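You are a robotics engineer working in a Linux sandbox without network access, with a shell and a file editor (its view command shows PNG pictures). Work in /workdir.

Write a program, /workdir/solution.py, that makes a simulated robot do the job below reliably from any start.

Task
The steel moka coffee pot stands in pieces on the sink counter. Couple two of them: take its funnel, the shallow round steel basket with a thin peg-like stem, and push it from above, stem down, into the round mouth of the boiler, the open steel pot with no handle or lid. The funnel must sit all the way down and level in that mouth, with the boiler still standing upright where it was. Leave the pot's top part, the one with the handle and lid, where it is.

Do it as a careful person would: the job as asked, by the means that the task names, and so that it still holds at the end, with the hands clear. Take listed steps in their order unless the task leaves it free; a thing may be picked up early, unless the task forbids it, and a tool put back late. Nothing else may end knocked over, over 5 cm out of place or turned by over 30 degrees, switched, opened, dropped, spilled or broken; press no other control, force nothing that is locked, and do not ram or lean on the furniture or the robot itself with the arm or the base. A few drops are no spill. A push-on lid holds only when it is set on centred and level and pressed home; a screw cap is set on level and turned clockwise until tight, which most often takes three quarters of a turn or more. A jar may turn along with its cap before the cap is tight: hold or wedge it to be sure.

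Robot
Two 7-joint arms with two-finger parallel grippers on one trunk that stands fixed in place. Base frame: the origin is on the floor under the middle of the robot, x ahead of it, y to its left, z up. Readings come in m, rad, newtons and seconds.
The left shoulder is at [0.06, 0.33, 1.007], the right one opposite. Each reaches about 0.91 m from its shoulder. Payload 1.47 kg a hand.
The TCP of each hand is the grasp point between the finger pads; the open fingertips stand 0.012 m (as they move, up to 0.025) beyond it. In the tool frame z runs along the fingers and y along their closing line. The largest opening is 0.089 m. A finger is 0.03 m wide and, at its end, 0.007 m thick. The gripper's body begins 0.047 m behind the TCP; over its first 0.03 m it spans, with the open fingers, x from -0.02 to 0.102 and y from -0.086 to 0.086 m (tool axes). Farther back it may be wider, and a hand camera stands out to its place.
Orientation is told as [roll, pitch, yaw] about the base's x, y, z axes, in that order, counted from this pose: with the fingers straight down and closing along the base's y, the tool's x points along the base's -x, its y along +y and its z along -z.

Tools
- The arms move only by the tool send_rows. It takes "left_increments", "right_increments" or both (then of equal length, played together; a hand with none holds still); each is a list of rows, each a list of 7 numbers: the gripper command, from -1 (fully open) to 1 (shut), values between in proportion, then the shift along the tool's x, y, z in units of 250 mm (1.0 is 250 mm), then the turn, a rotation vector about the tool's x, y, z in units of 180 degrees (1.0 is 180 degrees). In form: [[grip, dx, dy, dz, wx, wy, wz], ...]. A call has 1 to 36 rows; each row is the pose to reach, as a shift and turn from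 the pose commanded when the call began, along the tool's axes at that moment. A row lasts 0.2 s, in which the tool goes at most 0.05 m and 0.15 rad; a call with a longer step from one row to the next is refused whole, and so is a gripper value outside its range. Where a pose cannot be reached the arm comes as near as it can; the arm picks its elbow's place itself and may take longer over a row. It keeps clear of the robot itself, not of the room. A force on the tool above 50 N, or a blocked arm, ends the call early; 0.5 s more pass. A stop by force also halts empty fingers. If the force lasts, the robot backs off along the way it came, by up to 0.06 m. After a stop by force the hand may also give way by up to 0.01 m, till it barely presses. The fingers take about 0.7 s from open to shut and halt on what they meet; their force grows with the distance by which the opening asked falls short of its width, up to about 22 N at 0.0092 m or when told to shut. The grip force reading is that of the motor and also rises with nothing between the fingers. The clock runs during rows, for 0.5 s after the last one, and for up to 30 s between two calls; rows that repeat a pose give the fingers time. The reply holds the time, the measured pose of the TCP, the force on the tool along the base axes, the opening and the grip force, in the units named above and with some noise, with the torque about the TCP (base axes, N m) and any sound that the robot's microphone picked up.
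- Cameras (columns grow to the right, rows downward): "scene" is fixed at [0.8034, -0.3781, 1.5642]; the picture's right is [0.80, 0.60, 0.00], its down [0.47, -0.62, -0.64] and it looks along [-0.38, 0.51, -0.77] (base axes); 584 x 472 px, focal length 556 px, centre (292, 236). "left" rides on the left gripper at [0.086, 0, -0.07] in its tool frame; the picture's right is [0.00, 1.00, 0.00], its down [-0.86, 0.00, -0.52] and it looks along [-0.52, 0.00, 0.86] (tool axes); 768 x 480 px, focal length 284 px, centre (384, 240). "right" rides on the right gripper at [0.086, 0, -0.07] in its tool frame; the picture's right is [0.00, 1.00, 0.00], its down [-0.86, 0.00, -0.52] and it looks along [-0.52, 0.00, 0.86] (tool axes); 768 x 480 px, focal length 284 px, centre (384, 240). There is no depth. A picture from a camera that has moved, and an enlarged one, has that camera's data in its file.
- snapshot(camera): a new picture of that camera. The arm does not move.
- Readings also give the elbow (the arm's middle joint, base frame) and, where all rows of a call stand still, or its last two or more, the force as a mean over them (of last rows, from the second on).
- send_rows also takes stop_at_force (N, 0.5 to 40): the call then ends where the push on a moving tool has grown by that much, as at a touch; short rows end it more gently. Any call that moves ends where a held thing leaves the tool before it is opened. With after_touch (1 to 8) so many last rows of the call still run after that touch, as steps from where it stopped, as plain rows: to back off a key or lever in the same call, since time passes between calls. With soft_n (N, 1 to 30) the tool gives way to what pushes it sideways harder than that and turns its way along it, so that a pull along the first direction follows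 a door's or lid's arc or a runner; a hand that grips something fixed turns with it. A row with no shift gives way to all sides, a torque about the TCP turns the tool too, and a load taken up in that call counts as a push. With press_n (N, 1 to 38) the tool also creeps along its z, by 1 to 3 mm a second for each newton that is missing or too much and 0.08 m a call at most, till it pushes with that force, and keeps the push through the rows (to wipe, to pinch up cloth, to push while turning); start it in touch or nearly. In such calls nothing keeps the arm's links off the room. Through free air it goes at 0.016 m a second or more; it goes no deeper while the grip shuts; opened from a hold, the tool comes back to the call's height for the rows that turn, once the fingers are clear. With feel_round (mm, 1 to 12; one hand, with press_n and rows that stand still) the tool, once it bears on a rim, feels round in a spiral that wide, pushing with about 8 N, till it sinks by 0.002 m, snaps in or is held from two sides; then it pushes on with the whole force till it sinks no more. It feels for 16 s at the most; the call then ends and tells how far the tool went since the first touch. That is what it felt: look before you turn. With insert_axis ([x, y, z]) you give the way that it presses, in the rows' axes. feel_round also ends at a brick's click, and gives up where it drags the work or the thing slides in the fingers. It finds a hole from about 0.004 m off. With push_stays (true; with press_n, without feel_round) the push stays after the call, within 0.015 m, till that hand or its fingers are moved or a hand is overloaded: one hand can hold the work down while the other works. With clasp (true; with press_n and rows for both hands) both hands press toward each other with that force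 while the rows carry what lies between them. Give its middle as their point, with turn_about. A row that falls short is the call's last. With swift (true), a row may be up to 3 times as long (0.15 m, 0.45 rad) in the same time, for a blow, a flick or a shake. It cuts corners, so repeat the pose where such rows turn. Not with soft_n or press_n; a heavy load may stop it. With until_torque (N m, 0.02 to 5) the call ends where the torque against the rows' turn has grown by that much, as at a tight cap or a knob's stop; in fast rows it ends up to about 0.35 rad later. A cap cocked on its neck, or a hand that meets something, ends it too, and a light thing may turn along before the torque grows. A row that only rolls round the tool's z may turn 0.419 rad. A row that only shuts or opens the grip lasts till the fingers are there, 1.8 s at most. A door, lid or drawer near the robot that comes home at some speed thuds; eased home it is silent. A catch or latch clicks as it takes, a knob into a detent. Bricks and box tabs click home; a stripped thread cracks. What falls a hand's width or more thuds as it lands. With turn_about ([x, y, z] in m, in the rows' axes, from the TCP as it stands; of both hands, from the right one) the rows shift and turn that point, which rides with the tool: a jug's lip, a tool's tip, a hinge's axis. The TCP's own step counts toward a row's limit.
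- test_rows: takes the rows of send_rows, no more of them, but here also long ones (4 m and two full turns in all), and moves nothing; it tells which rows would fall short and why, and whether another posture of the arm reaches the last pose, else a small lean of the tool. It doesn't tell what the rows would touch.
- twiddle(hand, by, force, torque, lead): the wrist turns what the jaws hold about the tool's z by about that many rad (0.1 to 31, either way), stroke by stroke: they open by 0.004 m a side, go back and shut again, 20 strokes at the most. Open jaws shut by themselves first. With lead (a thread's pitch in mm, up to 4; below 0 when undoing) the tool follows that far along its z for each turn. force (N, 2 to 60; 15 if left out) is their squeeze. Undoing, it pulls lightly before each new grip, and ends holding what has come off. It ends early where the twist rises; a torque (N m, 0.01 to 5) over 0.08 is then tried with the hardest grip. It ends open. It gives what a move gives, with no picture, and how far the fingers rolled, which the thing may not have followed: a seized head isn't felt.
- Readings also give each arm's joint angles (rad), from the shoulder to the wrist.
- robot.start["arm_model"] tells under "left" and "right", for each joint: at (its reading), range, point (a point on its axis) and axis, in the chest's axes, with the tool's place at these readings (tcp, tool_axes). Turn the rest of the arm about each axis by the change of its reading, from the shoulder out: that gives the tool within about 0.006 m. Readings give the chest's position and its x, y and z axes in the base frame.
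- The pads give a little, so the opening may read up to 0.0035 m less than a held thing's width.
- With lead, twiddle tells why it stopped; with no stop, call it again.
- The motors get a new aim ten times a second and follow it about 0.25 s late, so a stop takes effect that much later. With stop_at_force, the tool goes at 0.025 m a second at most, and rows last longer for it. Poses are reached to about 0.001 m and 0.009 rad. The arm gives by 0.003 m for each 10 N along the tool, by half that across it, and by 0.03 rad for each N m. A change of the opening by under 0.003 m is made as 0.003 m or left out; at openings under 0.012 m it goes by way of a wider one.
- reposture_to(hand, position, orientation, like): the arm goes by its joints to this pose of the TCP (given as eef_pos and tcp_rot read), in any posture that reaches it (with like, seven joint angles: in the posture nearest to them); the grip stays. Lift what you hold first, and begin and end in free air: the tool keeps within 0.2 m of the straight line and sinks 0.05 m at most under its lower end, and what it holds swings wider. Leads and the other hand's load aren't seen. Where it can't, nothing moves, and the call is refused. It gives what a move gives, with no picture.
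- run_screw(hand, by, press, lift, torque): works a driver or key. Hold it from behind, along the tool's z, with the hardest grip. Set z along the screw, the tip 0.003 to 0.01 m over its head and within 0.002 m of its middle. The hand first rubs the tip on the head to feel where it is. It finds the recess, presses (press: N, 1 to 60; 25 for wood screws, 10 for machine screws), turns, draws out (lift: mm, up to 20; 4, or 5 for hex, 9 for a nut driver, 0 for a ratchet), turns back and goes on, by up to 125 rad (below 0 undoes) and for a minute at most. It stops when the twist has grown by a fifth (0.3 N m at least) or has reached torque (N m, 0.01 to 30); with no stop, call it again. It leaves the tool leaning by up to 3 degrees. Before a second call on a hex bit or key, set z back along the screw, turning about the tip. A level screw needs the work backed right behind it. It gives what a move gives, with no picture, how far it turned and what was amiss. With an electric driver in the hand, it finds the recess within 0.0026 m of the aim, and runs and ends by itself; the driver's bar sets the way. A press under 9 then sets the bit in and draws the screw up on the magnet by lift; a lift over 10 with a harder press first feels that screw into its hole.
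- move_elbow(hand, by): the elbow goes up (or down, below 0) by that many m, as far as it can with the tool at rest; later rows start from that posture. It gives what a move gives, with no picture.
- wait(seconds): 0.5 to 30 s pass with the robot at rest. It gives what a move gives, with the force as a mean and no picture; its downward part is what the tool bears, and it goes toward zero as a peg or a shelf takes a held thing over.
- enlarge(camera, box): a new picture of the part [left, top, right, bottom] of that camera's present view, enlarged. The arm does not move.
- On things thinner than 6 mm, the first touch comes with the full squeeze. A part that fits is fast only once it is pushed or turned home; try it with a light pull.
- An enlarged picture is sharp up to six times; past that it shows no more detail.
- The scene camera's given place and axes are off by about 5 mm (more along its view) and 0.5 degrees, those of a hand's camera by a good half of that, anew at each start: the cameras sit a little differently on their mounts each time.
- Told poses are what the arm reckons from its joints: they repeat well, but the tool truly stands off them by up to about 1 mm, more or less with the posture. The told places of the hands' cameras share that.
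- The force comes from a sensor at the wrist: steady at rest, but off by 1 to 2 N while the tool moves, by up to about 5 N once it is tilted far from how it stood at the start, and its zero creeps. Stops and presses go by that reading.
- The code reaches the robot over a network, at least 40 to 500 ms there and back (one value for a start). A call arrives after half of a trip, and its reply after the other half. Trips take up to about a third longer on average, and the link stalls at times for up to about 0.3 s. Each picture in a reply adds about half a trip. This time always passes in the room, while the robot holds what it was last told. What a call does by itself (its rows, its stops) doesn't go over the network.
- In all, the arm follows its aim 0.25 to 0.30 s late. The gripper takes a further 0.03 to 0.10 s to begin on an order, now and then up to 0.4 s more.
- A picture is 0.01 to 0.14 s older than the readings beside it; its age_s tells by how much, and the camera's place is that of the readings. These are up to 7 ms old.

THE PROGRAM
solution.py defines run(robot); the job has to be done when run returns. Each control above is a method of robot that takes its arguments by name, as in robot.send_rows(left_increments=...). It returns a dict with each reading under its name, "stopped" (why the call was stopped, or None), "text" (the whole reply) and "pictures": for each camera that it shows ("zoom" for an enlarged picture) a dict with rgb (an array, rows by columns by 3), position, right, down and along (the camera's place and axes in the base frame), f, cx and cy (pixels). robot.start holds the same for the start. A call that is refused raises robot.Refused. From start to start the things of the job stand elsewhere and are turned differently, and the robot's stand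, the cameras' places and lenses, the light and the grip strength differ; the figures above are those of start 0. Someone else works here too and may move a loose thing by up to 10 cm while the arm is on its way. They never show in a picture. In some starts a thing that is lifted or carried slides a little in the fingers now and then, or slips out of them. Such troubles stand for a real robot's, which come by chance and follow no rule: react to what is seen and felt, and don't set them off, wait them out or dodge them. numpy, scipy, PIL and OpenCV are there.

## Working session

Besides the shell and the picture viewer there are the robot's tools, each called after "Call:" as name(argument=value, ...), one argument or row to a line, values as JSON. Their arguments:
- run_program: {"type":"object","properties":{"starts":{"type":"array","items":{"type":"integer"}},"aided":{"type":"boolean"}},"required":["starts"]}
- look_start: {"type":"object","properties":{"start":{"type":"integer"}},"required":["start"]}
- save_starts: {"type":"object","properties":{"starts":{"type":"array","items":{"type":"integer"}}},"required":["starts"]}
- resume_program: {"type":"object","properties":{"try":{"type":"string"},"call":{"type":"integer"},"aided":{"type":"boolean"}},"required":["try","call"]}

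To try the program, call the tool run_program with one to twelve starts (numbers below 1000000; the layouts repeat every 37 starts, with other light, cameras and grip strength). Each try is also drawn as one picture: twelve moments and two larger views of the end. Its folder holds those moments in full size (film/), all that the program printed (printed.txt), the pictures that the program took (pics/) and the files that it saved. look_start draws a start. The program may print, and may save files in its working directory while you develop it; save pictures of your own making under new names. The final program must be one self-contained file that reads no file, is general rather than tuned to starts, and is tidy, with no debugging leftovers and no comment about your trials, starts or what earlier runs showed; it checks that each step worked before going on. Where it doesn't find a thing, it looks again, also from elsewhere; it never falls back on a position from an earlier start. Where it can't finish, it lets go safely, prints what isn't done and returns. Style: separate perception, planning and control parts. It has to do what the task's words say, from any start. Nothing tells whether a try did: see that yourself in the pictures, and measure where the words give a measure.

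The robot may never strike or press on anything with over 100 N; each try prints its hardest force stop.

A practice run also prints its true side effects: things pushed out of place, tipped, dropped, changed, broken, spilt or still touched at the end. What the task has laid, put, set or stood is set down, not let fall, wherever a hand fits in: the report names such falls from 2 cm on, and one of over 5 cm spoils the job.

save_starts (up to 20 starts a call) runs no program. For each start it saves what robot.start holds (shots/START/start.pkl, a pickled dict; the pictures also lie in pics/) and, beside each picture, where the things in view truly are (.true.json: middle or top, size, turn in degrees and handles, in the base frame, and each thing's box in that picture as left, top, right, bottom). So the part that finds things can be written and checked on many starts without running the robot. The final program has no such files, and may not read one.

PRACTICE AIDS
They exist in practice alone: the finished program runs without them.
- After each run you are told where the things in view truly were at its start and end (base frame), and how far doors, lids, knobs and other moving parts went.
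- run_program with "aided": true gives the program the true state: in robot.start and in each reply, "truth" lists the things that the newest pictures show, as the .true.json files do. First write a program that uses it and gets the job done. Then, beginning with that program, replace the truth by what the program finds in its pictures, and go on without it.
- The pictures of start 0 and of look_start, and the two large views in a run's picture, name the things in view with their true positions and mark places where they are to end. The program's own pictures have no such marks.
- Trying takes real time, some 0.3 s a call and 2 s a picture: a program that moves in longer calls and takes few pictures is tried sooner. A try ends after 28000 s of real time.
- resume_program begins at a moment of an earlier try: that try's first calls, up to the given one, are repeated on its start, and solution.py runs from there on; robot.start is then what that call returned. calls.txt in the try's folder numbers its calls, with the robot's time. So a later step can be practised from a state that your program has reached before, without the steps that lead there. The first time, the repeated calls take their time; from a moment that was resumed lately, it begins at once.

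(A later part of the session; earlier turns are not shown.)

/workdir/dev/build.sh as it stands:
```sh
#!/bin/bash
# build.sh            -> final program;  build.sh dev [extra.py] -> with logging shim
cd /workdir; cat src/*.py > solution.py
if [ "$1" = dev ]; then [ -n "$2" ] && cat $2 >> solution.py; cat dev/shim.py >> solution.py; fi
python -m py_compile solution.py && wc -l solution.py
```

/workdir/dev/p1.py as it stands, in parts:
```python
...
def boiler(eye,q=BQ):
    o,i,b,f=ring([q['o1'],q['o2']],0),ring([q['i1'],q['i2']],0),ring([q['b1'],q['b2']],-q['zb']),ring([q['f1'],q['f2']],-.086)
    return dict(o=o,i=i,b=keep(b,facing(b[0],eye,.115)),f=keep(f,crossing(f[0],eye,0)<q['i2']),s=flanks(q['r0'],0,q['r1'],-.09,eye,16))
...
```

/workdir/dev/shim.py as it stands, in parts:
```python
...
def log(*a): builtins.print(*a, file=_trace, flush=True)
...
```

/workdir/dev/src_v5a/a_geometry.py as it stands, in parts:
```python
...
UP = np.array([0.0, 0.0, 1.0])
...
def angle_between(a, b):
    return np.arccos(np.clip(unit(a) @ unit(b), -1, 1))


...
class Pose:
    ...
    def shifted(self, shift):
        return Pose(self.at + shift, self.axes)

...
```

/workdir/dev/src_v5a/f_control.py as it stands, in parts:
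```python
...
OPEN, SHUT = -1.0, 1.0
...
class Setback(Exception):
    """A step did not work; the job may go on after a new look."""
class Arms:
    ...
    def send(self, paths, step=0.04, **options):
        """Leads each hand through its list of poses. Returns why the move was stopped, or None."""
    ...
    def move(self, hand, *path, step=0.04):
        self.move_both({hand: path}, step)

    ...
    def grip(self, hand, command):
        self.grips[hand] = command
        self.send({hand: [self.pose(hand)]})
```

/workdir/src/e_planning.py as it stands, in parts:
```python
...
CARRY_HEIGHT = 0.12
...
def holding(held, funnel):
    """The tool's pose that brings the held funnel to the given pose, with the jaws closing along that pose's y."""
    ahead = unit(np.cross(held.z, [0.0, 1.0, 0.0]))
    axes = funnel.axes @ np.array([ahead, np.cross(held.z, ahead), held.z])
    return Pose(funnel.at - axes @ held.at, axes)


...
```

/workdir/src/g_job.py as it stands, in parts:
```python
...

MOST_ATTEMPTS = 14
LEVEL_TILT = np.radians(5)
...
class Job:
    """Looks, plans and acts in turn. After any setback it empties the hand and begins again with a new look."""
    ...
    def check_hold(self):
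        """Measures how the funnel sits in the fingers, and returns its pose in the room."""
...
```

```bash
cd /workdir; cut -c1-220 runs/043_start187/trace.txt
```

```text
2 t=39.5 r 1 [0.7262 0.0809 0.9387] F [-0.2, 0.2, -0.6] w 0.0669 27.4 f[0.728, 0.082, 0.894] t1 p[0.764, -0.222, 0.895] t0  
3 t=40.5 r 1 [0.7263 0.0807 0.9402] F [-0.2, 0.1, -0.9] w 0.0669 27.5 f[0.728, 0.082, 0.895] t1 p[0.764, -0.222, 0.895] t0  
4 t=41.5 r 1 [0.7264 0.0809 0.9423] F [0.0, 0.1, -0.7] w 0.0669 27.9 f[0.728, 0.082, 0.897] t1 p[0.764, -0.222, 0.895] t0  
5 t=42.5 r 1 [0.7264 0.0809 0.9442] F [0.1, 0.3, -0.6] w 0.0669 27.9 f[0.728, 0.082, 0.899] t1 p[0.764, -0.222, 0.895] t0  
6 t=43.6 r 1 [0.7258 0.0799 0.9471] F [0.0, -0.1, -0.6] w 0.0669 27.6 f[0.728, 0.081, 0.902] t1 p[0.764, -0.222, 0.895] t0  
7 t=44.6 r 1 [0.7267 0.0808 0.9499] F [0.1, 0.0, -0.5] w 0.0669 27.4 f[0.729, 0.082, 0.905] t1 p[0.764, -0.222, 0.895] t0  
8 t=45.7 r 1 [0.7266 0.0811 0.9538] F [0.1, 0.1, -0.6] w 0.0669 27.6 f[0.729, 0.082, 0.909] t1 p[0.764, -0.222, 0.895] t0  
9 t=46.9 r 1 [0.7261 0.0803 0.9576] F [0.2, 0.4, -0.5] w 0.0669 27.9 f[0.728, 0.081, 0.912] t1 p[0.764, -0.222, 0.895] t0  
10 t=47.9 r 1 [0.7263 0.0803 0.9635] F [-0.1, 0.1, -0.6] w 0.0669 27.7 f[0.728, 0.081, 0.919] t1 p[0.764, -0.222, 0.895] t0  
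11 t=48.9 r 1 [0.7257 0.0817 0.9674] F [0.0, 0.3, -0.6] w 0.0669 27.3 f[0.728, 0.083, 0.923] t1 p[0.764, -0.222, 0.895] t0  
12 t=49.9 r 1 [0.7265 0.0797 0.9785] F [0.5, 0.0, -0.5] w 0.0621 2.0 f[0.73, 0.084, 0.896] t6 p[0.764, -0.222, 0.895] t0  
13 t=50.6 r 1 [0.7268 0.0799 0.9822] F [0.3, 0.1, -0.4] w 0.0 22.4 f[0.705, 0.062, 0.876] t67 p[0.764, -0.222, 0.895] t0 stopped in row 1 (right hand): the held thing left the tool; the commanded pose is now the 
END f[0.705, 0.062, 0.876] t67 p[0.764, -0.222, 0.895] t0
```

```bash
cd /workdir; sed -i 's/^MOST_ATTEMPTS = 14/MOST_ATTEMPTS = 20/' src/g_job.py; dev/build.sh dev dev/x6.py; cat dev/s2.py
```

```text
1230 solution.py
import sys,glob,re
for d in sorted(glob.glob(f'runs/{sys.argv[1]}_start*'),key=lambda d:int(d.split('start')[1])):
    L=open(d+'/trace.txt').read().split('\n'); out=[]; F=[]
    for l in L:
        if l.startswith('FALLEN'): F.append(l.split()[1]+('*' if int(l.split()[-1])<15 else ''))
        elif l.startswith('PLAN'):
            m=re.match(r'PLAN (.)\w+ (\w+) w ([\d.]+) alpha (\S+) head (\S+) lean (\S+) slant (\S+) tests (\d+) at \[(.*?)\].* t(\d+)',l)
            kind='direct' if m[2]=='direct' else {'0.069':'basket','0.025':'pinch'}.get(m[3],'stem')
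            out.append(f"{'/'.join(F)} {m[1]}-{kind} a{m[4]} h{m[5]} l{m[6]} s{m[7]}{' n'+m[8] if m[8]!='1' else ''} @{','.join(m[9].split())} t{m[10]}".strip()); F=[]
        elif l.startswith(('PRINT','Traceback')) or 'Error' in l:
            if 'sits all' in l: continue
            out.append('/'.join(F)+' '+('INJ' if 'INJECTED' in l else 'SLIP' if 'left the tool' in l else '!'+l[6:140].replace('Looking again, as ',''))); F=[]
        elif l.startswith('END'):
            m=re.match(r'END f\[(.*?)\] t(\d+) p\[(.*?)\] t(\d+)',l)
            if m: f,p=eval(m[1]),eval(m[3]); dx=((f[0]-p[0])**2+(f[1]-p[1])**2)**.5; out.append(('OK' if dx<.005 and f[2]-p[2]<.0035 and int(m[2])<=3 else 'FAIL '+m[1])+f' t{m[2]} dz{(f[2]-p[2])*1e3:.0f} dx{dx*1e3:.0f}')
    print(d[9:],[l.split()[1] for l in L if ' t=' in l][-1],' |'.join(out))
```

Call:
run_program(
  starts=[1010,1011,1012,1013,1014,1015,1016,1017,1018,1019],
  aided=true,
)

```text
start 1010: the program ran to its end; ended at 443 s after 224 calls; force stops 0; side effects: none; picture: runs/044_start1010/film.png
truly, at the start (base frame, m): moka funnel middle [0.692, 0.075, 0.893], turned 57.0 degrees; moka pot middle [0.482, -0.035, 0.895], turned 11.0 degrees; kettle lid middle [0.684, -0.178, 1.065], turned to -0.0 degrees (shut 0.0, open 82.0); moka lid middle [0.55, -0.4, 0.976], turned to -0.0 degrees (shut 0.0, open 100.0); electric kettle middle [0.689, -0.205, 0.966], turned -80.0 degrees; sink tap middle [0.703, 0.36, 1.053], turned to 0.0 degrees (shut 0.0, open 120.0); moka top middle [0.575, -0.4, 0.909], turned 0.0 degrees; kettle base middle [0.682, -0.174, 0.862], turned -80.0 degrees; sponge middle [0.381, -0.479, 0.87]; blue cloth middle [0.68, -0.175, 0.851], its own corners [[0.577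, -0.275, 0.851], [0.774, -0.28, 0.851], [0.78, -0.082, 0.853], [0.583, -0.076, 0.851]], 100% lying open
truly, at the end (base frame, m): moka funnel middle [0.48, -0.038, 0.897], turned -24.0 degrees; moka lid middle [0.55, -0.4, 0.976], turned to -0.0 degrees (shut 0.0, open 100.0); kettle lid middle [0.684, -0.179, 1.065], turned to -0.0 degrees (shut 0.0, open 82.0); sink tap middle [0.703, 0.36, 1.053], turned to 0.0 degrees (shut 0.0, open 120.0); moka top middle [0.575, -0.4, 0.909], turned 0.0 degrees; electric kettle middle [0.688, -0.205, 0.966], turned -80.0 degrees; moka pot middle [0.482, -0.035, 0.895], turned 11.0 degrees; sponge middle [0.381, -0.479, 0.87]; kettle switch middle [0.702, -0.277, 0.889], turned to 0.0 degrees (shut 0.0, open 14.0); kettle base middle [0.682, -0.174, 0.862], turned -80.0 degrees; blue cloth middle [0.681, -0.175, 0.851], its own corners [[0.577, -0.275, 0.851], [0.774, -0.28, 0.851], [0.78, -0.082, 0.853], [0.583, -0.076, 0.851]], 100% lying open
truly, parts that move: kettle lid turns from 0 (shut) to 82 (open) degrees: -0 at the start, -0 to -0 on the way, -0 at the end; moka lid turns from 0 (shut) to 100 (open) degrees: -0 at the start, -0 to -0 on the way, -0 at the end; sink tap turns from 0 (shut) to 120 (open) degrees: 0 at the start, 0 to 0 on the way, 0 at the end; kettle switch turns from 0 (shut) to 14 (open) degrees: 0 at the start, 0 to 0 on the way, 0 at the end

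start 1011: the program ran to its end; ended at 279 s after 134 calls; force stops 0; side effects: none; picture: runs/044_start1011/film.png
truly, at the start (base frame, m): moka funnel middle [0.665, 0.203, 0.893], turned 180.0 degrees; moka pot middle [0.679, -0.103, 0.895], turned 40.0 degrees; sponge middle [0.581, -0.329, 0.87]; moka lid middle [0.75, -0.25, 0.976], turned to -0.0 degrees (shut 0.0, open 100.0)
truly, at the end (base frame, m): moka funnel middle [0.681, -0.103, 0.897], turned -110.0 degrees; sponge middle [0.581, -0.329, 0.87]; moka lid middle [0.75, -0.25, 0.976], turned to -0.0 degrees (shut 0.0, open 100.0); moka pot middle [0.679, -0.103, 0.895], turned 40.0 degrees; moka top middle [0.775, -0.25, 0.909], turned 0.0 degrees
truly, parts that move: moka lid turns from 0 (shut) to 100 (open) degrees: -0 at the start, -0 to -0 on the way, -0 at the end; kettle switch turns from 0 (shut) to 14 (open) degrees: 0 at the start, 0 to 0 on the way, 0 at the end; kettle lid turns from 0 (shut) to 82 (open) degrees: -0 at the start, -0 to -0 on the way, -0 at the end; sink tap turns from 0 (shut) to 120 (open) degrees: 0 at the start, 0 to 0 on the way, 0 at the end

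start 1012: the program ran to its end; ended at 238 s after 122 calls; force stops 0; side effects: none; picture: runs/044_start1012/film.png
truly, at the start (base frame, m): moka funnel middle [0.771, 0.19, 0.893], turned -102.0 degrees; moka pot middle [0.685, -0.073, 0.895], turned -93.0 degrees
truly, at the end (base frame, m): moka funnel middle [0.686, -0.071, 0.897], turned 118.0 degrees; sponge middle [0.581, -0.379, 0.87]; moka lid middle [0.75, -0.3, 0.976], turned to -0.0 degrees (shut 0.0, open 100.0); moka pot middle [0.685, -0.073, 0.895], turned -93.0 degrees; moka top middle [0.775, -0.3, 0.909], turned 0.0 degrees
truly, parts that move: moka lid turns from 0 (shut) to 100 (open) degrees: -0 at the start, -0 to -0 on the way, -0 at the end; kettle lid turns from 0 (shut) to 82 (open) degrees: -0 at the start, -0 to -0 on the way, -0 at the end; kettle switch turns from 0 (shut) to 14 (open) degrees: 0 at the start, 0 to 0 on the way, 0 at the end; sink tap turns from 0 (shut) to 120 (open) degrees: 0 at the start, 0 to 0 on the way, 0 at the end

start 1013: the program ran to its end; ended at 255 s after 122 calls; force stops 0; side effects: none; picture: runs/044_start1013/film.png
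truly, at the start (base frame, m): moka funnel middle [0.637, 0.124, 0.893], turned 153.0 degrees; moka pot middle [0.451, -0.138, 0.895], turned -82.0 degrees; moka lid middle [0.5, -0.35, 0.976], turned to -0.0 degrees (shut 0.0, open 100.0); kettle lid middle [0.634, -0.128, 1.065], turned to -0.0 degrees (shut 0.0, open 82.0); moka top middle [0.525, -0.35, 0.909], turned 0.0 degrees; electric kettle middle [0.639, -0.155, 0.966], turned -80.0 degrees; sponge middle [0.331, -0.429, 0.87]; kettle switch middle [0.652, -0.227, 0.889], turned to 0.0 degrees (shut 0.0, open 14.0); kettle base middle [0.632, -0.124, 0.862], turned -80.0 degrees; blue cloth middle [0.63, -0.125, 0.851], its own corners [[0.527, -0.225, 0.851], [0.724, -0.23, 0.851], [0.73, -0.032, 0.853], [0.533, -0.026, 0.851]], 100% lying open
truly, at the end (base frame, m): moka funnel middle [0.451, -0.139, 0.897], turned -84.0 degrees; moka pot top [0.451, -0.138, 0.854], turned -82.0 degrees; moka lid middle [0.5, -0.35, 0.976], turned to -0.0 degrees (shut 0.0, open 100.0); kettle lid middle [0.634, -0.129, 1.065], turned to -0.0 degrees (shut 0.0, open 82.0); sink tap middle [0.653, 0.41, 1.053], turned to 0.0 degrees (shut 0.0, open 120.0); moka top middle [0.525, -0.35, 0.909], turned 0.0 degrees; moka pot middle [0.451, -0.138, 0.895], turned -82.0 degrees; electric kettle middle [0.638, -0.155, 0.966], turned -80.0 degrees; sponge middle [0.331, -0.429, 0.87]; kettle switch middle [0.652, -0.227, 0.889], turned to 0.0 degrees (shut 0.0, open 14.0); kettle base plug middle [0.738, -0.41, 1.0], turned -90.0 degrees; kettle base middle [0.632, -0.124, 0.862], turned -80.0 degrees; blue cloth middle [0.631, -0.125, 0.851], its own corners [[0.527, -0.225, 0.851], [0.724, -0.23, 0.851], [0.73,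 -0.032, 0.853], [0.533, -0.026, 0.851]], 100% lying open; immersion heater middle [0.498, -0.53, 0.867], turned 180.0 degrees; kettle base cord middle [0.709, -0.338, 0.876]
truly, parts that move: moka lid turns from 0 (shut) to 100 (open) degrees: -0 at the start, -0 to -0 on the way, -0 at the end; kettle lid turns from 0 (shut) to 82 (open) degrees: -0 at the start, -0 to -0 on the way, -0 at the end; kettle switch turns from 0 (shut) to 14 (open) degrees: 0 at the start, 0 to 0 on the way, 0 at the end; sink tap turns from 0 (shut) to 120 (open) degrees: 0 at the start, 0 to 0 on the way, 0 at the end

start 1014: the program ran to its end; ended at 231 s after 122 calls; force stops 0; side effects: none; picture: runs/044_start1014/film.png
truly, at the start (base frame, m): moka funnel middle [0.739, 0.016, 0.893], turned 3.0 degrees; moka pot middle [0.579, -0.024, 0.895], turned -17.0 degrees; moka lid middle [0.65, -0.4, 0.976], turned to -0.0 degrees (shut 0.0, open 100.0); sponge middle [0.481, -0.479, 0.87]; kettle lid middle [0.784, -0.178, 1.065], turned to -0.0 degrees (shut 0.0, open 82.0); moka top middle [0.675, -0.4, 0.909], turned 0.0 degrees
truly, at the end (base frame, m): moka funnel middle [0.579, -0.025, 0.897], turned 138.0 degrees; moka lid middle [0.65, -0.4, 0.976], turned to -0.0 degrees (shut 0.0, open 100.0); kettle lid middle [0.784, -0.179, 1.065], turned to -0.0 degrees (shut 0.0, open 82.0); sponge middle [0.481, -0.479, 0.87]; moka top middle [0.675, -0.4, 0.909], turned 0.0 degrees; moka pot middle [0.579, -0.024, 0.895], turned -17.0 degrees; sink tap middle [0.803, 0.36, 1.053], turned to 0.0 degrees (shut 0.0, open 120.0); electric kettle middle [0.788, -0.205, 0.966], turned -80.0 degrees
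truly, parts that move: moka lid turns from 0 (shut) to 100 (open) degrees: -0 at the start, -0 to -0 on the way, -0 at the end; kettle lid turns from 0 (shut) to 82 (open) degrees: -0 at the start, -0 to -0 on the way, -0 at the end; sink tap turns from 0 (shut) to 120 (open) degrees: 0 at the start, 0 to 0 on the way, 0 at the end; kettle switch turns from 0 (shut) to 14 (open) degrees: 0 at the start, 0 to 0 on the way, 0 at the end

start 1015: the program ran to its end; ended at 726 s after 331 calls; force stops 0; side effects: none; picture: runs/044_start1015/film.png
truly, at the start (base frame, m): moka funnel middle [0.588, 0.049, 0.893], turned 154.0 degrees; moka pot middle [0.606, -0.112, 0.895], turned -116.0 degrees; sponge middle [0.531, -0.479, 0.87]; moka lid middle [0.7, -0.4, 0.976], turned to -0.0 degrees (shut 0.0, open 100.0)
truly, at the end (base frame, m): moka funnel middle [0.607, -0.114, 0.897], turned -148.0 degrees; moka lid middle [0.7, -0.4, 0.976], turned to -0.0 degrees (shut 0.0, open 100.0); moka pot middle [0.606, -0.112, 0.895], turned -116.0 degrees; sponge middle [0.531, -0.479, 0.87]; kettle lid middle [0.834, -0.178, 1.065], turned to -0.0 degrees (shut 0.0, open 82.0); moka top middle [0.725, -0.4, 0.909], turned 0.0 degrees
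truly, parts that move: moka lid turns from 0 (shut) to 100 (open) degrees: -0 at the start, -0 to -0 on the way, -0 at the end; kettle lid turns from 0 (shut) to 82 (open) degrees: -0 at the start, -0 to -0 on the way, -0 at the end; kettle switch turns from 0 (shut) to 14 (open) degrees: 0 at the start, 0 to 0 on the way, 0 at the end; sink tap turns from 0 (shut) to 120 (open) degrees: 0 at the start, 0 to 0 on the way, 0 at the end

start 1016: the program ran to its end; ended at 171 s after 92 calls; force stops 0; side effects: none; picture: runs/044_start1016/film.png
truly, at the start (base frame, m): moka funnel middle [0.776, 0.085, 0.893], turned -87.0 degrees; moka pot middle [0.683, -0.101, 0.895], turned 18.0 degrees; sponge middle [0.581, -0.379, 0.87]
truly, at the end (base frame, m): moka funnel middle [0.679, -0.099, 0.897], turned 163.0 degrees; sponge middle [0.581, -0.379, 0.87]; moka lid middle [0.75, -0.3, 0.976], turned to -0.0 degrees (shut 0.0, open 100.0); moka pot middle [0.683, -0.101, 0.895], turned 18.0 degrees; moka top middle [0.775, -0.3, 0.909], turned 0.0 degrees
truly, parts that move: moka lid turns from 0 (shut) to 100 (open) degrees: -0 at the start, -0 to -0 on the way, -0 at the end; kettle lid turns from 0 (shut) to 82 (open) degrees: -0 at the start, -0 to -0 on the way, -0 at the end; kettle switch turns from 0 (shut) to 14 (open) degrees: 0 at the start, 0 to 0 on the way, 0 at the end; sink tap turns from 0 (shut) to 120 (open) degrees: 0 at the start, 0 to 0 on the way, 0 at the end

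start 1017: the program ran to its end; ended at 292 s after 134 calls; force stops 0; side effects: none; picture: runs/044_start1017/film.png
truly, at the start (base frame, m): moka funnel middle [0.766, 0.193, 0.893], turned 169.0 degrees; moka pot top [0.661, -0.108, 0.854], turned -172.0 degrees; sponge middle [0.581, -0.329, 0.87]; moka pot middle [0.661, -0.108, 0.895], turned -172.0 degrees; moka lid middle [0.75, -0.25, 0.976], turned to -0.0 degrees (shut 0.0, open 100.0)
truly, at the end (base frame, m): moka funnel middle [0.662, -0.108, 0.897], turned -22.0 degrees; sponge middle [0.581, -0.329, 0.87]; moka lid middle [0.75, -0.25, 0.976], turned to -0.0 degrees (shut 0.0, open 100.0); moka pot middle [0.661, -0.108, 0.895], turned -172.0 degrees; moka top middle [0.775, -0.25, 0.909], turned 0.0 degrees
truly, parts that move: moka lid turns from 0 (shut) to 100 (open) degrees: -0 at the start, -0 to -0 on the way, -0 at the end; kettle lid turns from 0 (shut) to 82 (open) degrees: -0 at the start, -0 to -0 on the way, -0 at the end; kettle switch turns from 0 (shut) to 14 (open) degrees: 0 at the start, 0 to 0 on the way, 0 at the end; sink tap turns from 0 (shut) to 120 (open) degrees: 0 at the start, 0 to 0 on the way, 0 at the end

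start 1018: the program ran to its end; ended at 263 s after 185 calls; force stops 0; side effects: none; picture: runs/044_start1018/film.png
truly, at the start (base frame, m): moka funnel middle [0.66, 0.069, 0.893], turned 5.0 degrees; sponge middle [0.581, -0.379, 0.87]; moka pot middle [0.693, -0.107, 0.895], turned -154.0 degrees; moka lid middle [0.75, -0.3, 0.976], turned to -0.0 degrees (shut 0.0, open 100.0)
truly, at the end (base frame, m): moka funnel middle [0.693, -0.107, 0.897], turned 174.0 degrees; sponge middle [0.581, -0.379, 0.87]; moka lid middle [0.75, -0.3, 0.976], turned to -0.0 degrees (shut 0.0, open 100.0); moka pot middle [0.693, -0.107, 0.895], turned -154.0 degrees; moka top middle [0.775, -0.3, 0.909], turned 0.0 degrees
truly, parts that move: moka lid turns from 0 (shut) to 100 (open) degrees: -0 at the start, -0 to -0 on the way, -0 at the end; kettle lid turns from 0 (shut) to 82 (open) degrees: -0 at the start, -0 to -0 on the way, -0 at the end; kettle switch turns from 0 (shut) to 14 (open) degrees: 0 at the start, 0 to 0 on the way, 0 at the end; sink tap turns from 0 (shut) to 120 (open) degrees: 0 at the start, 0 to 0 on the way, 0 at the end

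start 1019: the program ran to its end; ended at 244 s after 120 calls; force stops 0; side effects: none; picture: runs/044_start1019/film.png
truly, at the start (base frame, m): moka funnel middle [0.668, -0.034, 0.893], turned -69.0 degrees; moka pot top [0.762, -0.298, 0.854], turned -179.0 degrees; sponge middle [0.631, -0.529, 0.87]
truly, at the end (base frame, m): moka funnel middle [0.763, -0.3, 0.897], turned -126.0 degrees; moka pot top [0.762, -0.298, 0.854], turned -179.0 degrees
truly, parts that move: moka lid turns from 0 (shut) to 100 (open) degrees: -0 at the start, -0 to -0 on the way, -0 at the end; kettle lid turns from 0 (shut) to 82 (open) degrees: -0 at the start, -0 to -0 on the way, -0 at the end; kettle switch turns from 0 (shut) to 14 (open) degrees: 0 at the start, 0 to 0 on the way, 0 at the end; sink tap turns from 0 (shut) to 120 (open) degrees: 0 at the start, 0 to 0 on the way, 0 at the end
```

```bash
cd /workdir; cp -r src dev/src_v5b; python dev/s2.py 044 | sed 's/ n3 / /g'; python dev/s6.py 044 | cut -c1-140
```

```text
start1010 t=443.1 l-direct a35 h-15 l35 s0 @0.79,0.08,0.94 t0 | INJ |0.6*/0.39/0.34 r-stem a-150 h31 l29 s0 @0.66,-0.,0.85 t180 |0.49*/0.44/0.54* r-direct a64 h47 l-29 s0 @0.58,-0.19,0.88 t97 | SLIP |0.77* r-direct a64 h120 l0 s13 @0.65,-0.16,0.9 t65 | SLIP |0.74* r-direct a64 h121 l1 s27 @0.66,-0.18,0.89 t65 |OK t2 dz2 dx4
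start1011 t=278.5 l-direct a35 h-15 l35 s0 @0.57,0.05,0.93 t0 | INJ |0.58*/0.35/0.4 l-basket a-125 h-31 l48 s0 @0.48,-0.01,0.86 t173 |0.75* l-direct a35 h-117 l-31 s0 @0.62,0.08,0.89 t65 |OK t0 dz2 dx2
start1012 t=237.6 l-direct a35 h-15 l35 s0 @0.67,0.09,0.94 t0 | INJ |0.72* l-basket a-125 h-8 l49 s0 @0.52,0.13,0.85 t175 |0.73* l-direct a35 h-118 l-30 s0 @0.61,0.1,0.89 t65 |OK t0 dz2 dx2
start1013 t=254.6 l-direct a35 h-15 l35 s0 @0.78,0.07,0.93 t0 | INJ |0.87* r-basket a85 h38 l19 s13 @0.82,-0.02,0.89 t65 |0.72* r-direct a35 h150 l-31 s0 @0.59,0.05,0.89 t65 |OK t0 dz2 dx1
start1014 t=231.3 l-direct a35 h-30 l35 s0 @0.74,0.01,0.94 t0 | INJ |0.73* l-basket a-80 h56 l-14 s13 @0.7,-0.03,0.89 t65 |0.65* r-direct a35 h152 l-31 s0 @0.61,-0.2,0.89 t65 |OK t0 dz2 dx1
start1015 t=726.1 r-direct a35 h29 l35 s0 @0.53,0.05,0.93 t0 | SLIP |0.63* l-basket a100 h-60 l34 s0 @0.56,-0.01,0.89 t65 |0.65* r-direct a35 h148 l-32 s0 @0.62,0.04,0.89 t65 | SLIP |0.68* r-direct a29 h165 l-34 s0 @0.65,0.06,0.89 t65 | INJ |0.47*/0.36/0.37 l-basket a-105 h-58 l60 s0 @0.43,-0.,0.85 t180 | !the left hand fell short of its aim. |0.48*/0.39/0.38 r-basket a-125 h-12 l42 s0 @0.43,-0.01,0.85 t180 | SLIP |0.45*/0.45/0.36 l-basket a-125 h-16 l44 s0 @0.43,0.02,0.85 t180 |0.76* l-direct a35 h-145 l-28 s0 @0.62,0.07,0.89 t65 |OK t0 dz2 dx2
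start1016 t=170.7 l-direct a35 h-15 l35 s0 @0.68,-0.02,0.94 t0 | INJ |0.36/0.67* l-direct a64 h22 l0 s0 @0.63,0.35,0.76 t65 |OK t0 dz2 dx4
start1017 t=292.4 l-direct a35 h-15 l35 s0 @0.67,0.04,0.94 t0 | INJ |0.56*/0.35/0.45 l-basket a100 h24 l35 s0 @0.73,0.1,0.89 t65 |0.65* l-direct a35 h157 l-29 s0 @0.62,0.02,0.89 t65 |OK t0 dz2 dx1
start1018 t=263.1 r-direct a35 h29 l35 s0 @0.56,-0.03,0.93 t0 | INJ |0.39/0.77* l-basket a-35 h-34 l37 s0 n60 @0.63,0.26,0.76 t72 |0.67* l-direct a35 h150 l-29 s0 @0.58,0.05,0.89 t65 |OK t0 dz2 dx0
start1019 t=243.6 r-direct a35 h29 l35 s0 @0.52,0.02,0.94 t0 | INJ |0.73* r-basket a100 h1 l35 s0 @0.6,0.,0.89 t65 |0.74* r-direct a35 h143 l-29 s13 @0.63,0.02,0.89 t65 |OK t0 dz2 dx2
044_start1010 r a64 h121 l1 w 0.0693 before [0, -1, 23] t0 kick [-2, -2] t2 end [-2, -3] t2 pt0 tcp-f [-15, -11, 46]
044_start1011 l a35 h-117 l-31 w 0.0704 before [0, 1, 26] t0 kick [2, -1] t0 end [2, 0] t0 pt0 tcp-f [-1, 0, 45]
044_start1012 l a35 h-118 l-30 w 0.0705 before [0, 1, 26] t1 kick [1, 1] t0 end [1, 2] t0 pt0 tcp-f [-1, -1, 45]
044_start1013 r a35 h150 l-31 w 0.069 before [0, 0, 27] t1 kick [0, -1] t0 end [0, -1] t0 pt0 tcp-f [-4, -2, 45]
044_start1014 r a35 h152 l-31 w 0.0699 before [0, 0, 27] t0 kick [0, -1] t0 end [0, -1] t0 pt0 tcp-f [-1, -2, 44]
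044_start1015 l a35 h-145 l-28 w 0.0673 before [1, 0, 24] t1 kick [0, -2] t0 end [1, -2] t0 pt0 tcp-f [-1, 1, 46]
044_start1016 l a64 h22 l0 w 0.0684 before [-1, -1, 24] t1 kick [-3, 3] t0 end [-4, 2] t0 pt0 tcp-f [-14, 10, 45]
044_start1017 l a35 h157 l-29 w 0.0703 before [0, 0, 24] t1 kick [1, 1] t1 end [1, 0] t0 pt0 tcp-f [-1, 1, 46]
044_start1018 l a35 h150 l-29 w 0.0705 before [0, 0, 26] t0 kick [0, 0] t0 end [0, 0] t0 pt0 tcp-f [-2, 1, 45]
044_start1019 r a35 h143 l-29 w 0.0716 before [1, 0, 28] t0 kick [0, -2] t0 end [1, -2] t0 pt0 tcp-f [-2, 0, 44]
```

```bash
cd /workdir; grep -B8 -A4 "fell short" runs/044_start1015/trace.txt | cut -c1-250; echo; grep -B12 -m2 "PLAN" runs/044_start1018/trace.txt | tail -13 | cut -c1-170
```

```text
PLAN left regrasp w 0.069 alpha -105 head -58 lean 60 slant 0 tests 3 at [ 0.43 -0.    0.85] f[0.492, -0.008, 0.893] t180
177 t=378.1 l 6 [ 0.4914 -0.0072  0.9939] F [-0.1, 1.8, 0.4] w 0.0887 0.1 f[0.492, -0.008, 0.893] t180 p[0.606, -0.112, 0.895] t0  
178 t=378.9 l 1 [ 0.4923 -0.0072  0.9949] F [-0.4, 2.0, 0.4] w 0.0887 0.0 f[0.492, -0.008, 0.893] t180 p[0.606, -0.112, 0.895] t0  
    180 see left funnel 0.66 [ 0.4927 -0.0053  0.8441] tilt 171.8 err [ 4.  -2.5 -6.4]
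181 t=383.6 l 17 [ 0.4949 -0.0094  0.9195] F [-0.3, 2.0, 0.3] w 0.0887 0.1 f[0.492, -0.008, 0.893] t180 p[0.606, -0.112, 0.895] t0  
    182 see left funnel 0.81 [ 0.4948 -0.0094  0.8446] tilt 178.4 err [ 1.7 -0.8 -5.5]
183 t=387.5 l 17 [ 0.493  -0.0096  0.884 ] F [-0.3, 2.0, 0.9] w 0.0887 0.1 f[0.492, -0.008, 0.893] t180 p[0.606, -0.112, 0.895] t0 stopped in row 15 (left hand): the force on the tool changed by as much as was asked; the  
184 t=388.4 l 1 [ 0.4932 -0.0094  0.884 ] F [-0.5, 2.2, 0.8] w 0.0887 0.1 f[0.492, -0.008, 0.893] t180 p[0.606, -0.112, 0.895] t0  
PRINT Looking again, as the left hand fell short of its aim.
185 t=390.4 l 7 [ 0.4917 -0.0095  1.004 ] F [-0.4, 2.1, 0.7] w 0.0887 0.0 f[0.492, -0.008, 0.893] t180 p[0.606, -0.112, 0.895] t0  
186 t=391.3 l 1 [ 0.4919 -0.0094  1.0035] F [-0.5, 1.8, 0.6] w 0.0887 0.1 f[0.492, -0.008, 0.893] t180 p[0.606, -0.112, 0.895] t0  
187 t=394.4 l 12 [0.4211 0.2505 1.1797] F [0.0, 1.5, 0.4] w 0.0887 0.0 f[0.492, -0.008, 0.893] t180 p[0.606, -0.112, 0.895] t0  
187 t=394.4 r 12 [ 0.4202 -0.2501  1.1798] F [0.2, -0.8, 0.8] w 0.0883 0.0 f[0.492, -0.008, 0.893] t180 p[0.606, -0.112, 0.895] t0  

FALLEN 0.39 [ 0.696  -0.1026  0.945 ] tilt 10 err 477
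51 t=88.8 l 5 [0.6795 0.353  0.9809] F [0.9, 0.7, 0.7] w 0.0888 0.0 f[0.761, 0.335, 0.742] t72 p[0.693, -0.107, 0.895] t0  
51 t=88.8 r 5 [ 0.3598 -0.4999  1.2003] F [-0.3, 0.4, 0.4] w 0.0888 0.0 f[0.761, 0.335, 0.742] t72 p[0.693, -0.107, 0.895] t0  
53 t=91.2 l 4 [0.5897 0.4439 1.0007] F [1.1, 0.6, 0.9] w 0.0888 0.0 f[0.761, 0.335, 0.742] t72 p[0.693, -0.107, 0.895] t0  
53 t=91.2 r 4 [ 0.3604 -0.4998  1.1997] F [-0.3, 0.1, 0.4] w 0.0888 0.0 f[0.761, 0.335, 0.742] t72 p[0.693, -0.107, 0.895] t0  
55 t=93.3 l 3 [0.6686 0.5219 0.9791] F [0.9, 0.3, 0.6] w 0.0888 0.0 f[0.761, 0.335, 0.742] t72 p[0.693, -0.107, 0.895] t0  
55 t=93.3 r 3 [ 0.3597 -0.5005  1.2001] F [0.1, 0.3, 0.5] w 0.0888 0.0 f[0.761, 0.335, 0.742] t72 p[0.693, -0.107, 0.895] t0  
FALLEN 0.77 [0.7267 0.3588 0.7568] tilt 72 err 1
58 t=110.7 l 16 [ 0.6914 -0.1061  1.0598] F [0.6, 1.0, 0.8] w 0.0888 0.1 f[0.761, 0.335, 0.742] t72 p[0.693, -0.107, 0.895] t0  
58 t=110.7 r 16 [ 0.3604 -0.4998  1.1999] F [0.0, 0.2, 0.4] w 0.0888 0.1 f[0.761, 0.335, 0.742] t72 p[0.693, -0.107, 0.895] t0  
115 t=124.5 l 7 [0.6784 0.153  1.0498] F [0.9, 0.8, 1.0] w 0.0888 0.1 f[0.761, 0.335, 0.742] t72 p[0.693, -0.107, 0.895] t0  
115 t=124.5 r 7 [ 0.3597 -0.5003  1.2   ] F [-0.1, 0.2, 0.8] w 0.0888 0.0 f[0.761, 0.335, 0.742] t72 p[0.693, -0.107, 0.895] t0  
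PLAN left regrasp w 0.069 alpha -35 head -34 lean 37 slant 0 tests 60 at [0.63 0.26 0.76] f[0.761, 0.335, 0.742] t72
```

```bash
cd /workdir; cat > dev/x16.py <<'E'

SAVE = True
_insert = Job.insert
def _drop(self, axes, watch):
    Job.insert = _insert
    arms = self.arms; s = arms.robot.start
    rng = np.random.default_rng(int(abs(s["left_eef_pos"][0] * 1e4 + s["right_eef_pos"][2] * 1e6)))
    self.check_hold(); seat = Pose(self.room.boiler.at, axes)
    arms.move(self.hand, holding(self.held, seat.shifted(CARRY_HEIGHT * UP)))
    h = rng.uniform(.06, .12); off = rng.normal(0, .009, 3) * [1, 1, 0]; R = Rotation.from_rotvec(rng.normal(0, .1, 3)).as_matrix()
    log('DROP', h, off, np.degrees(angle_between(R[:, 2], UP)))
    arms.send({self.hand: [holding(self.held, Pose(seat.at + off + h * UP, R @ axes))]})
    arms.grip(self.hand, OPEN); arms.robot.wait(seconds=2)
    raise Setback("INJECTED DROP")
Job.insert = _drop
E
dev/build.sh dev dev/x16.py
```

```text
1231 solution.py
```

Call:
run_program(
  starts=[1020,1021,1022,1023,1024,1025,1026,1027],
  aided=true,
)

```text
start 1020: the program ran to its end; ended at 1851 s after 742 calls; force stops 0; side effects: none; picture: runs/045_start1020/film.png
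truly, at the start (base frame, m): moka funnel middle [0.85, 0.102, 0.893], turned -89.0 degrees; moka pot top [0.617, -0.216, 0.854], turned 22.0 degrees; moka pot middle [0.617, -0.216, 0.895], turned 22.0 degrees; sponge middle [0.531, -0.479, 0.87]; moka lid middle [0.7, -0.4, 0.976], turned to -0.0 degrees (shut 0.0, open 100.0)
truly, at the end (base frame, m): moka funnel middle [0.631, -0.214, 0.889], turned -88.0 degrees; moka pot top [0.617, -0.216, 0.854], turned 21.0 degrees; moka pot middle [0.617, -0.216, 0.895], turned 21.0 degrees; moka lid middle [0.7, -0.4, 0.976], turned to -0.0 degrees (shut 0.0, open 100.0); sponge middle [0.531, -0.479, 0.87]; moka top middle [0.725, -0.4, 0.909], turned 0.0 degrees; kettle lid middle [0.834, -0.178, 1.065], turned to -0.0 degrees (shut 0.0, open 82.0)
truly, parts that move: moka lid turns from 0 (shut) to 100 (open) degrees: -0 at the start, -0 to -0 on the way, -0 at the end; kettle lid turns from 0 (shut) to 82 (open) degrees: -0 at the start, -0 to -0 on the way, -0 at the end; kettle switch turns from 0 (shut) to 14 (open) degrees: 0 at the start, 0 to 0 on the way, 0 at the end; sink tap turns from 0 (shut) to 120 (open) degrees: 0 at the start, 0 to 0 on the way, 0 at the end

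start 1021: the program ran to its end; ended at 120 s after 73 calls; force stops 0; side effects: none; picture: runs/045_start1021/film.png
truly, at the start (base frame, m): moka funnel middle [0.677, 0.159, 0.893], turned -141.0 degrees; moka pot top [0.733, -0.19, 0.854], turned -30.0 degrees
truly, at the end (base frame, m): moka funnel middle [0.723, -0.173, 0.897], turned 174.0 degrees; moka pot top [0.725, -0.178, 0.854], turned -29.0 degrees; sponge middle [0.631, -0.429, 0.87]; moka pot middle [0.725, -0.178, 0.895], turned -29.0 degrees; moka lid middle [0.8, -0.35, 0.976], turned to -0.0 degrees (shut 0.0, open 100.0)
truly, parts that move: moka lid turns from 0 (shut) to 100 (open) degrees: -0 at the start, -0 to -0 on the way, -0 at the end; kettle lid turns from 0 (shut) to 82 (open) degrees: -0 at the start, -0 to -0 on the way, -0 at the end; kettle switch turns from 0 (shut) to 14 (open) degrees: 0 at the start, 0 to 0 on the way, 0 at the end; sink tap turns from 0 (shut) to 120 (open) degrees: 0 at the start, 0 to 0 on the way, 0 at the end

start 1022: the program ran to its end; ended at 2016 s after 811 calls; force stops 0; side effects: none; picture: runs/045_start1022/film.png
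truly, at the start (base frame, m): moka funnel middle [0.642, 0.052, 0.893], turned 1.0 degrees; sponge middle [0.581, -0.379, 0.87]; moka pot middle [0.682, -0.117, 0.895], turned 155.0 degrees
truly, at the end (base frame, m): moka funnel middle [0.677, -0.1, 0.888], turned 18.0 degrees; moka pot top [0.683, -0.112, 0.854], turned 153.0 degrees; sponge middle [0.581, -0.379, 0.87]; moka lid middle [0.75, -0.3, 0.976], turned to -0.0 degrees (shut 0.0, open 100.0); moka pot middle [0.683, -0.112, 0.895], turned 153.0 degrees; moka top middle [0.775, -0.3, 0.909], turned 0.0 degrees
truly, parts that move: moka lid turns from 0 (shut) to 100 (open) degrees: -0 at the start, -0 to -0 on the way, -0 at the end; kettle switch turns from 0 (shut) to 14 (open) degrees: 0 at the start, 0 to 0 on the way, 0 at the end; kettle lid turns from 0 (shut) to 82 (open) degrees: -0 at the start, -0 to -0 on the way, -0 at the end; sink tap turns from 0 (shut) to 120 (open) degrees: 0 at the start, 0 to 0 on the way, 0 at the end

start 1023: the program ran to its end; ended at 767 s after 342 calls; force stops 0; side effects: none; picture: runs/045_start1023/film.png
truly, at the start (base frame, m): moka funnel middle [0.699, 0.032, 0.893], turned -113.0 degrees; moka pot top [0.737, -0.151, 0.854], turned -123.0 degrees
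truly, at the end (base frame, m): moka funnel middle [0.748, -0.146, 0.885], turned 75.0 degrees; sponge middle [0.631, -0.479, 0.87]; moka pot middle [0.737, -0.151, 0.895], turned -123.0 degrees
truly, parts that move: kettle lid turns from 0 (shut) to 82 (open) degrees: -0 at the start, -0 to -0 on the way, -0 at the end; moka lid turns from 0 (shut) to 100 (open) degrees: -0 at the start, -0 to -0 on the way, -0 at the end; kettle switch turns from 0 (shut) to 14 (open) degrees: 0 at the start, 0 to 0 on the way, 0 at the end; sink tap turns from 0 (shut) to 120 (open) degrees: 0 at the start, 0 to 0 on the way, 0 at the end

start 1024: the program ran to its end; ended at 226 s after 96 calls; force stops 0; side effects: none; picture: runs/045_start1024/film.png
truly, at the start (base frame, m): moka funnel middle [0.734, 0.011, 0.893], turned -85.0 degrees; moka pot middle [0.647, -0.134, 0.895], turned -13.0 degrees
truly, at the end (base frame, m): moka funnel middle [0.658, -0.129, 0.886], turned -163.0 degrees; moka lid middle [0.7, -0.4, 0.976], turned to -0.0 degrees (shut 0.0, open 100.0); moka pot middle [0.647, -0.134, 0.895], turned -13.0 degrees; sponge middle [0.531, -0.479, 0.87]; moka top middle [0.725, -0.4, 0.909], turned 0.0 degrees; kettle lid middle [0.834, -0.178, 1.065], turned to -0.0 degrees (shut 0.0, open 82.0)
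truly, parts that move: moka lid turns from 0 (shut) to 100 (open) degrees: -0 at the start, -0 to -0 on the way, -0 at the end; kettle lid turns from 0 (shut) to 82 (open) degrees: -0 at the start, -0 to -0 on the way, -0 at the end; kettle switch turns from 0 (shut) to 14 (open) degrees: 0 at the start, 0 to 0 on the way, 0 at the end; sink tap turns from 0 (shut) to 120 (open) degrees: 0 at the start, 0 to 0 on the way, 0 at the end

start 1025: the program ran to its end; ended at 459 s after 199 calls; force stops 0; side effects: none; picture: runs/045_start1025/film.png
truly, at the start (base frame, m): moka funnel middle [0.708, 0.238, 0.893], turned 41.0 degrees; sponge middle [0.631, -0.329, 0.87]
truly, at the end (base frame, m): moka funnel middle [0.705, 0.057, 0.886], turned 48.0 degrees; moka pot top [0.708, 0.045, 0.854], turned -72.0 degrees; sponge middle [0.631, -0.329, 0.87]; moka lid middle [0.8, -0.25, 0.976], turned to -0.0 degrees (shut 0.0, open 100.0)
truly, parts that move: moka lid turns from 0 (shut) to 100 (open) degrees: -0 at the start, -0 to -0 on the way, -0 at the end; kettle lid turns from 0 (shut) to 82 (open) degrees: -0 at the start, -0 to -0 on the way, -0 at the end; kettle switch turns from 0 (shut) to 14 (open) degrees: 0 at the start, 0 to 0 on the way, 0 at the end; sink tap turns from 0 (shut) to 120 (open) degrees: 0 at the start, 0 to 0 on the way, 0 at the end

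start 1026: the program ran to its end; ended at 278 s after 125 calls; force stops 0; side effects: none; picture: runs/045_start1026/film.png
truly, at the start (base frame, m): moka funnel middle [0.673, 0.112, 0.893], turned 15.0 degrees; moka pot middle [0.702, -0.072, 0.895], turned 104.0 degrees; sponge middle [0.581, -0.479, 0.87]; moka lid middle [0.75, -0.4, 0.976], turned to -0.0 degrees (shut 0.0, open 100.0); moka top middle [0.775, -0.4, 0.909], turned 0.0 degrees
truly, at the end (base frame, m): moka funnel middle [0.692, -0.079, 0.885], turned -27.0 degrees; moka pot top [0.702, -0.072, 0.854], turned 104.0 degrees; moka lid middle [0.75, -0.4, 0.976], turned to -0.0 degrees (shut 0.0, open 100.0); sponge middle [0.581, -0.479, 0.87]; moka pot middle [0.702, -0.072, 0.895], turned 104.0 degrees
truly, parts that move: moka lid turns from 0 (shut) to 100 (open) degrees: -0 at the start, -0 to -0 on the way, -0 at the end; kettle lid turns from 0 (shut) to 82 (open) degrees: -0 at the start, -0 to -0 on the way, -0 at the end; kettle switch turns from 0 (shut) to 14 (open) degrees: 0 at the start, 0 to 0 on the way, 0 at the end; sink tap turns from 0 (shut) to 120 (open) degrees: 0 at the start, 0 to 0 on the way, 0 at the end

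start 1027: the program ran to its end; ended at 131 s after 67 calls; force stops 0; side effects: none; picture: runs/045_start1027/film.png
truly, at the start (base frame, m): moka funnel middle [0.733, 0.108, 0.893], turned 41.0 degrees; moka pot middle [0.6, -0.073, 0.895], turned 70.0 degrees; moka lid middle [0.65, -0.4, 0.976], turned to -0.0 degrees (shut 0.0, open 100.0); kettle lid middle [0.784, -0.178, 1.065], turned to -0.0 degrees (shut 0.0, open 82.0); sponge middle [0.481, -0.479, 0.87]
truly, at the end (base frame, m): moka funnel middle [0.603, -0.085, 0.886], turned 12.0 degrees; moka pot top [0.6, -0.073, 0.854], turned 70.0 degrees; moka lid middle [0.65, -0.4, 0.976], turned to -0.0 degrees (shut 0.0, open 100.0); kettle lid middle [0.784, -0.178, 1.065], turned to -0.0 degrees (shut 0.0, open 82.0); sponge middle [0.481, -0.479, 0.87]; moka pot middle [0.6, -0.073, 0.895], turned 70.0 degrees; moka top middle [0.675, -0.4, 0.909], turned 0.0 degrees; electric kettle middle [0.789, -0.205, 0.966], turned -80.0 degrees
truly, parts that move: moka lid turns from 0 (shut) to 100 (open) degrees: -0 at the start, -0 to -0 on the way, -0 at the end; kettle lid turns from 0 (shut) to 82 (open) degrees: -0 at the start, -0 to -0 on the way, -0 at the end; sink tap turns from 0 (shut) to 120 (open) degrees: 0 at the start, 0 to 0 on the way, 0 at the end; kettle switch turns from 0 (shut) to 14 (open) degrees: 0 at the start, 0 to 0 on the way, 0 at the end
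```

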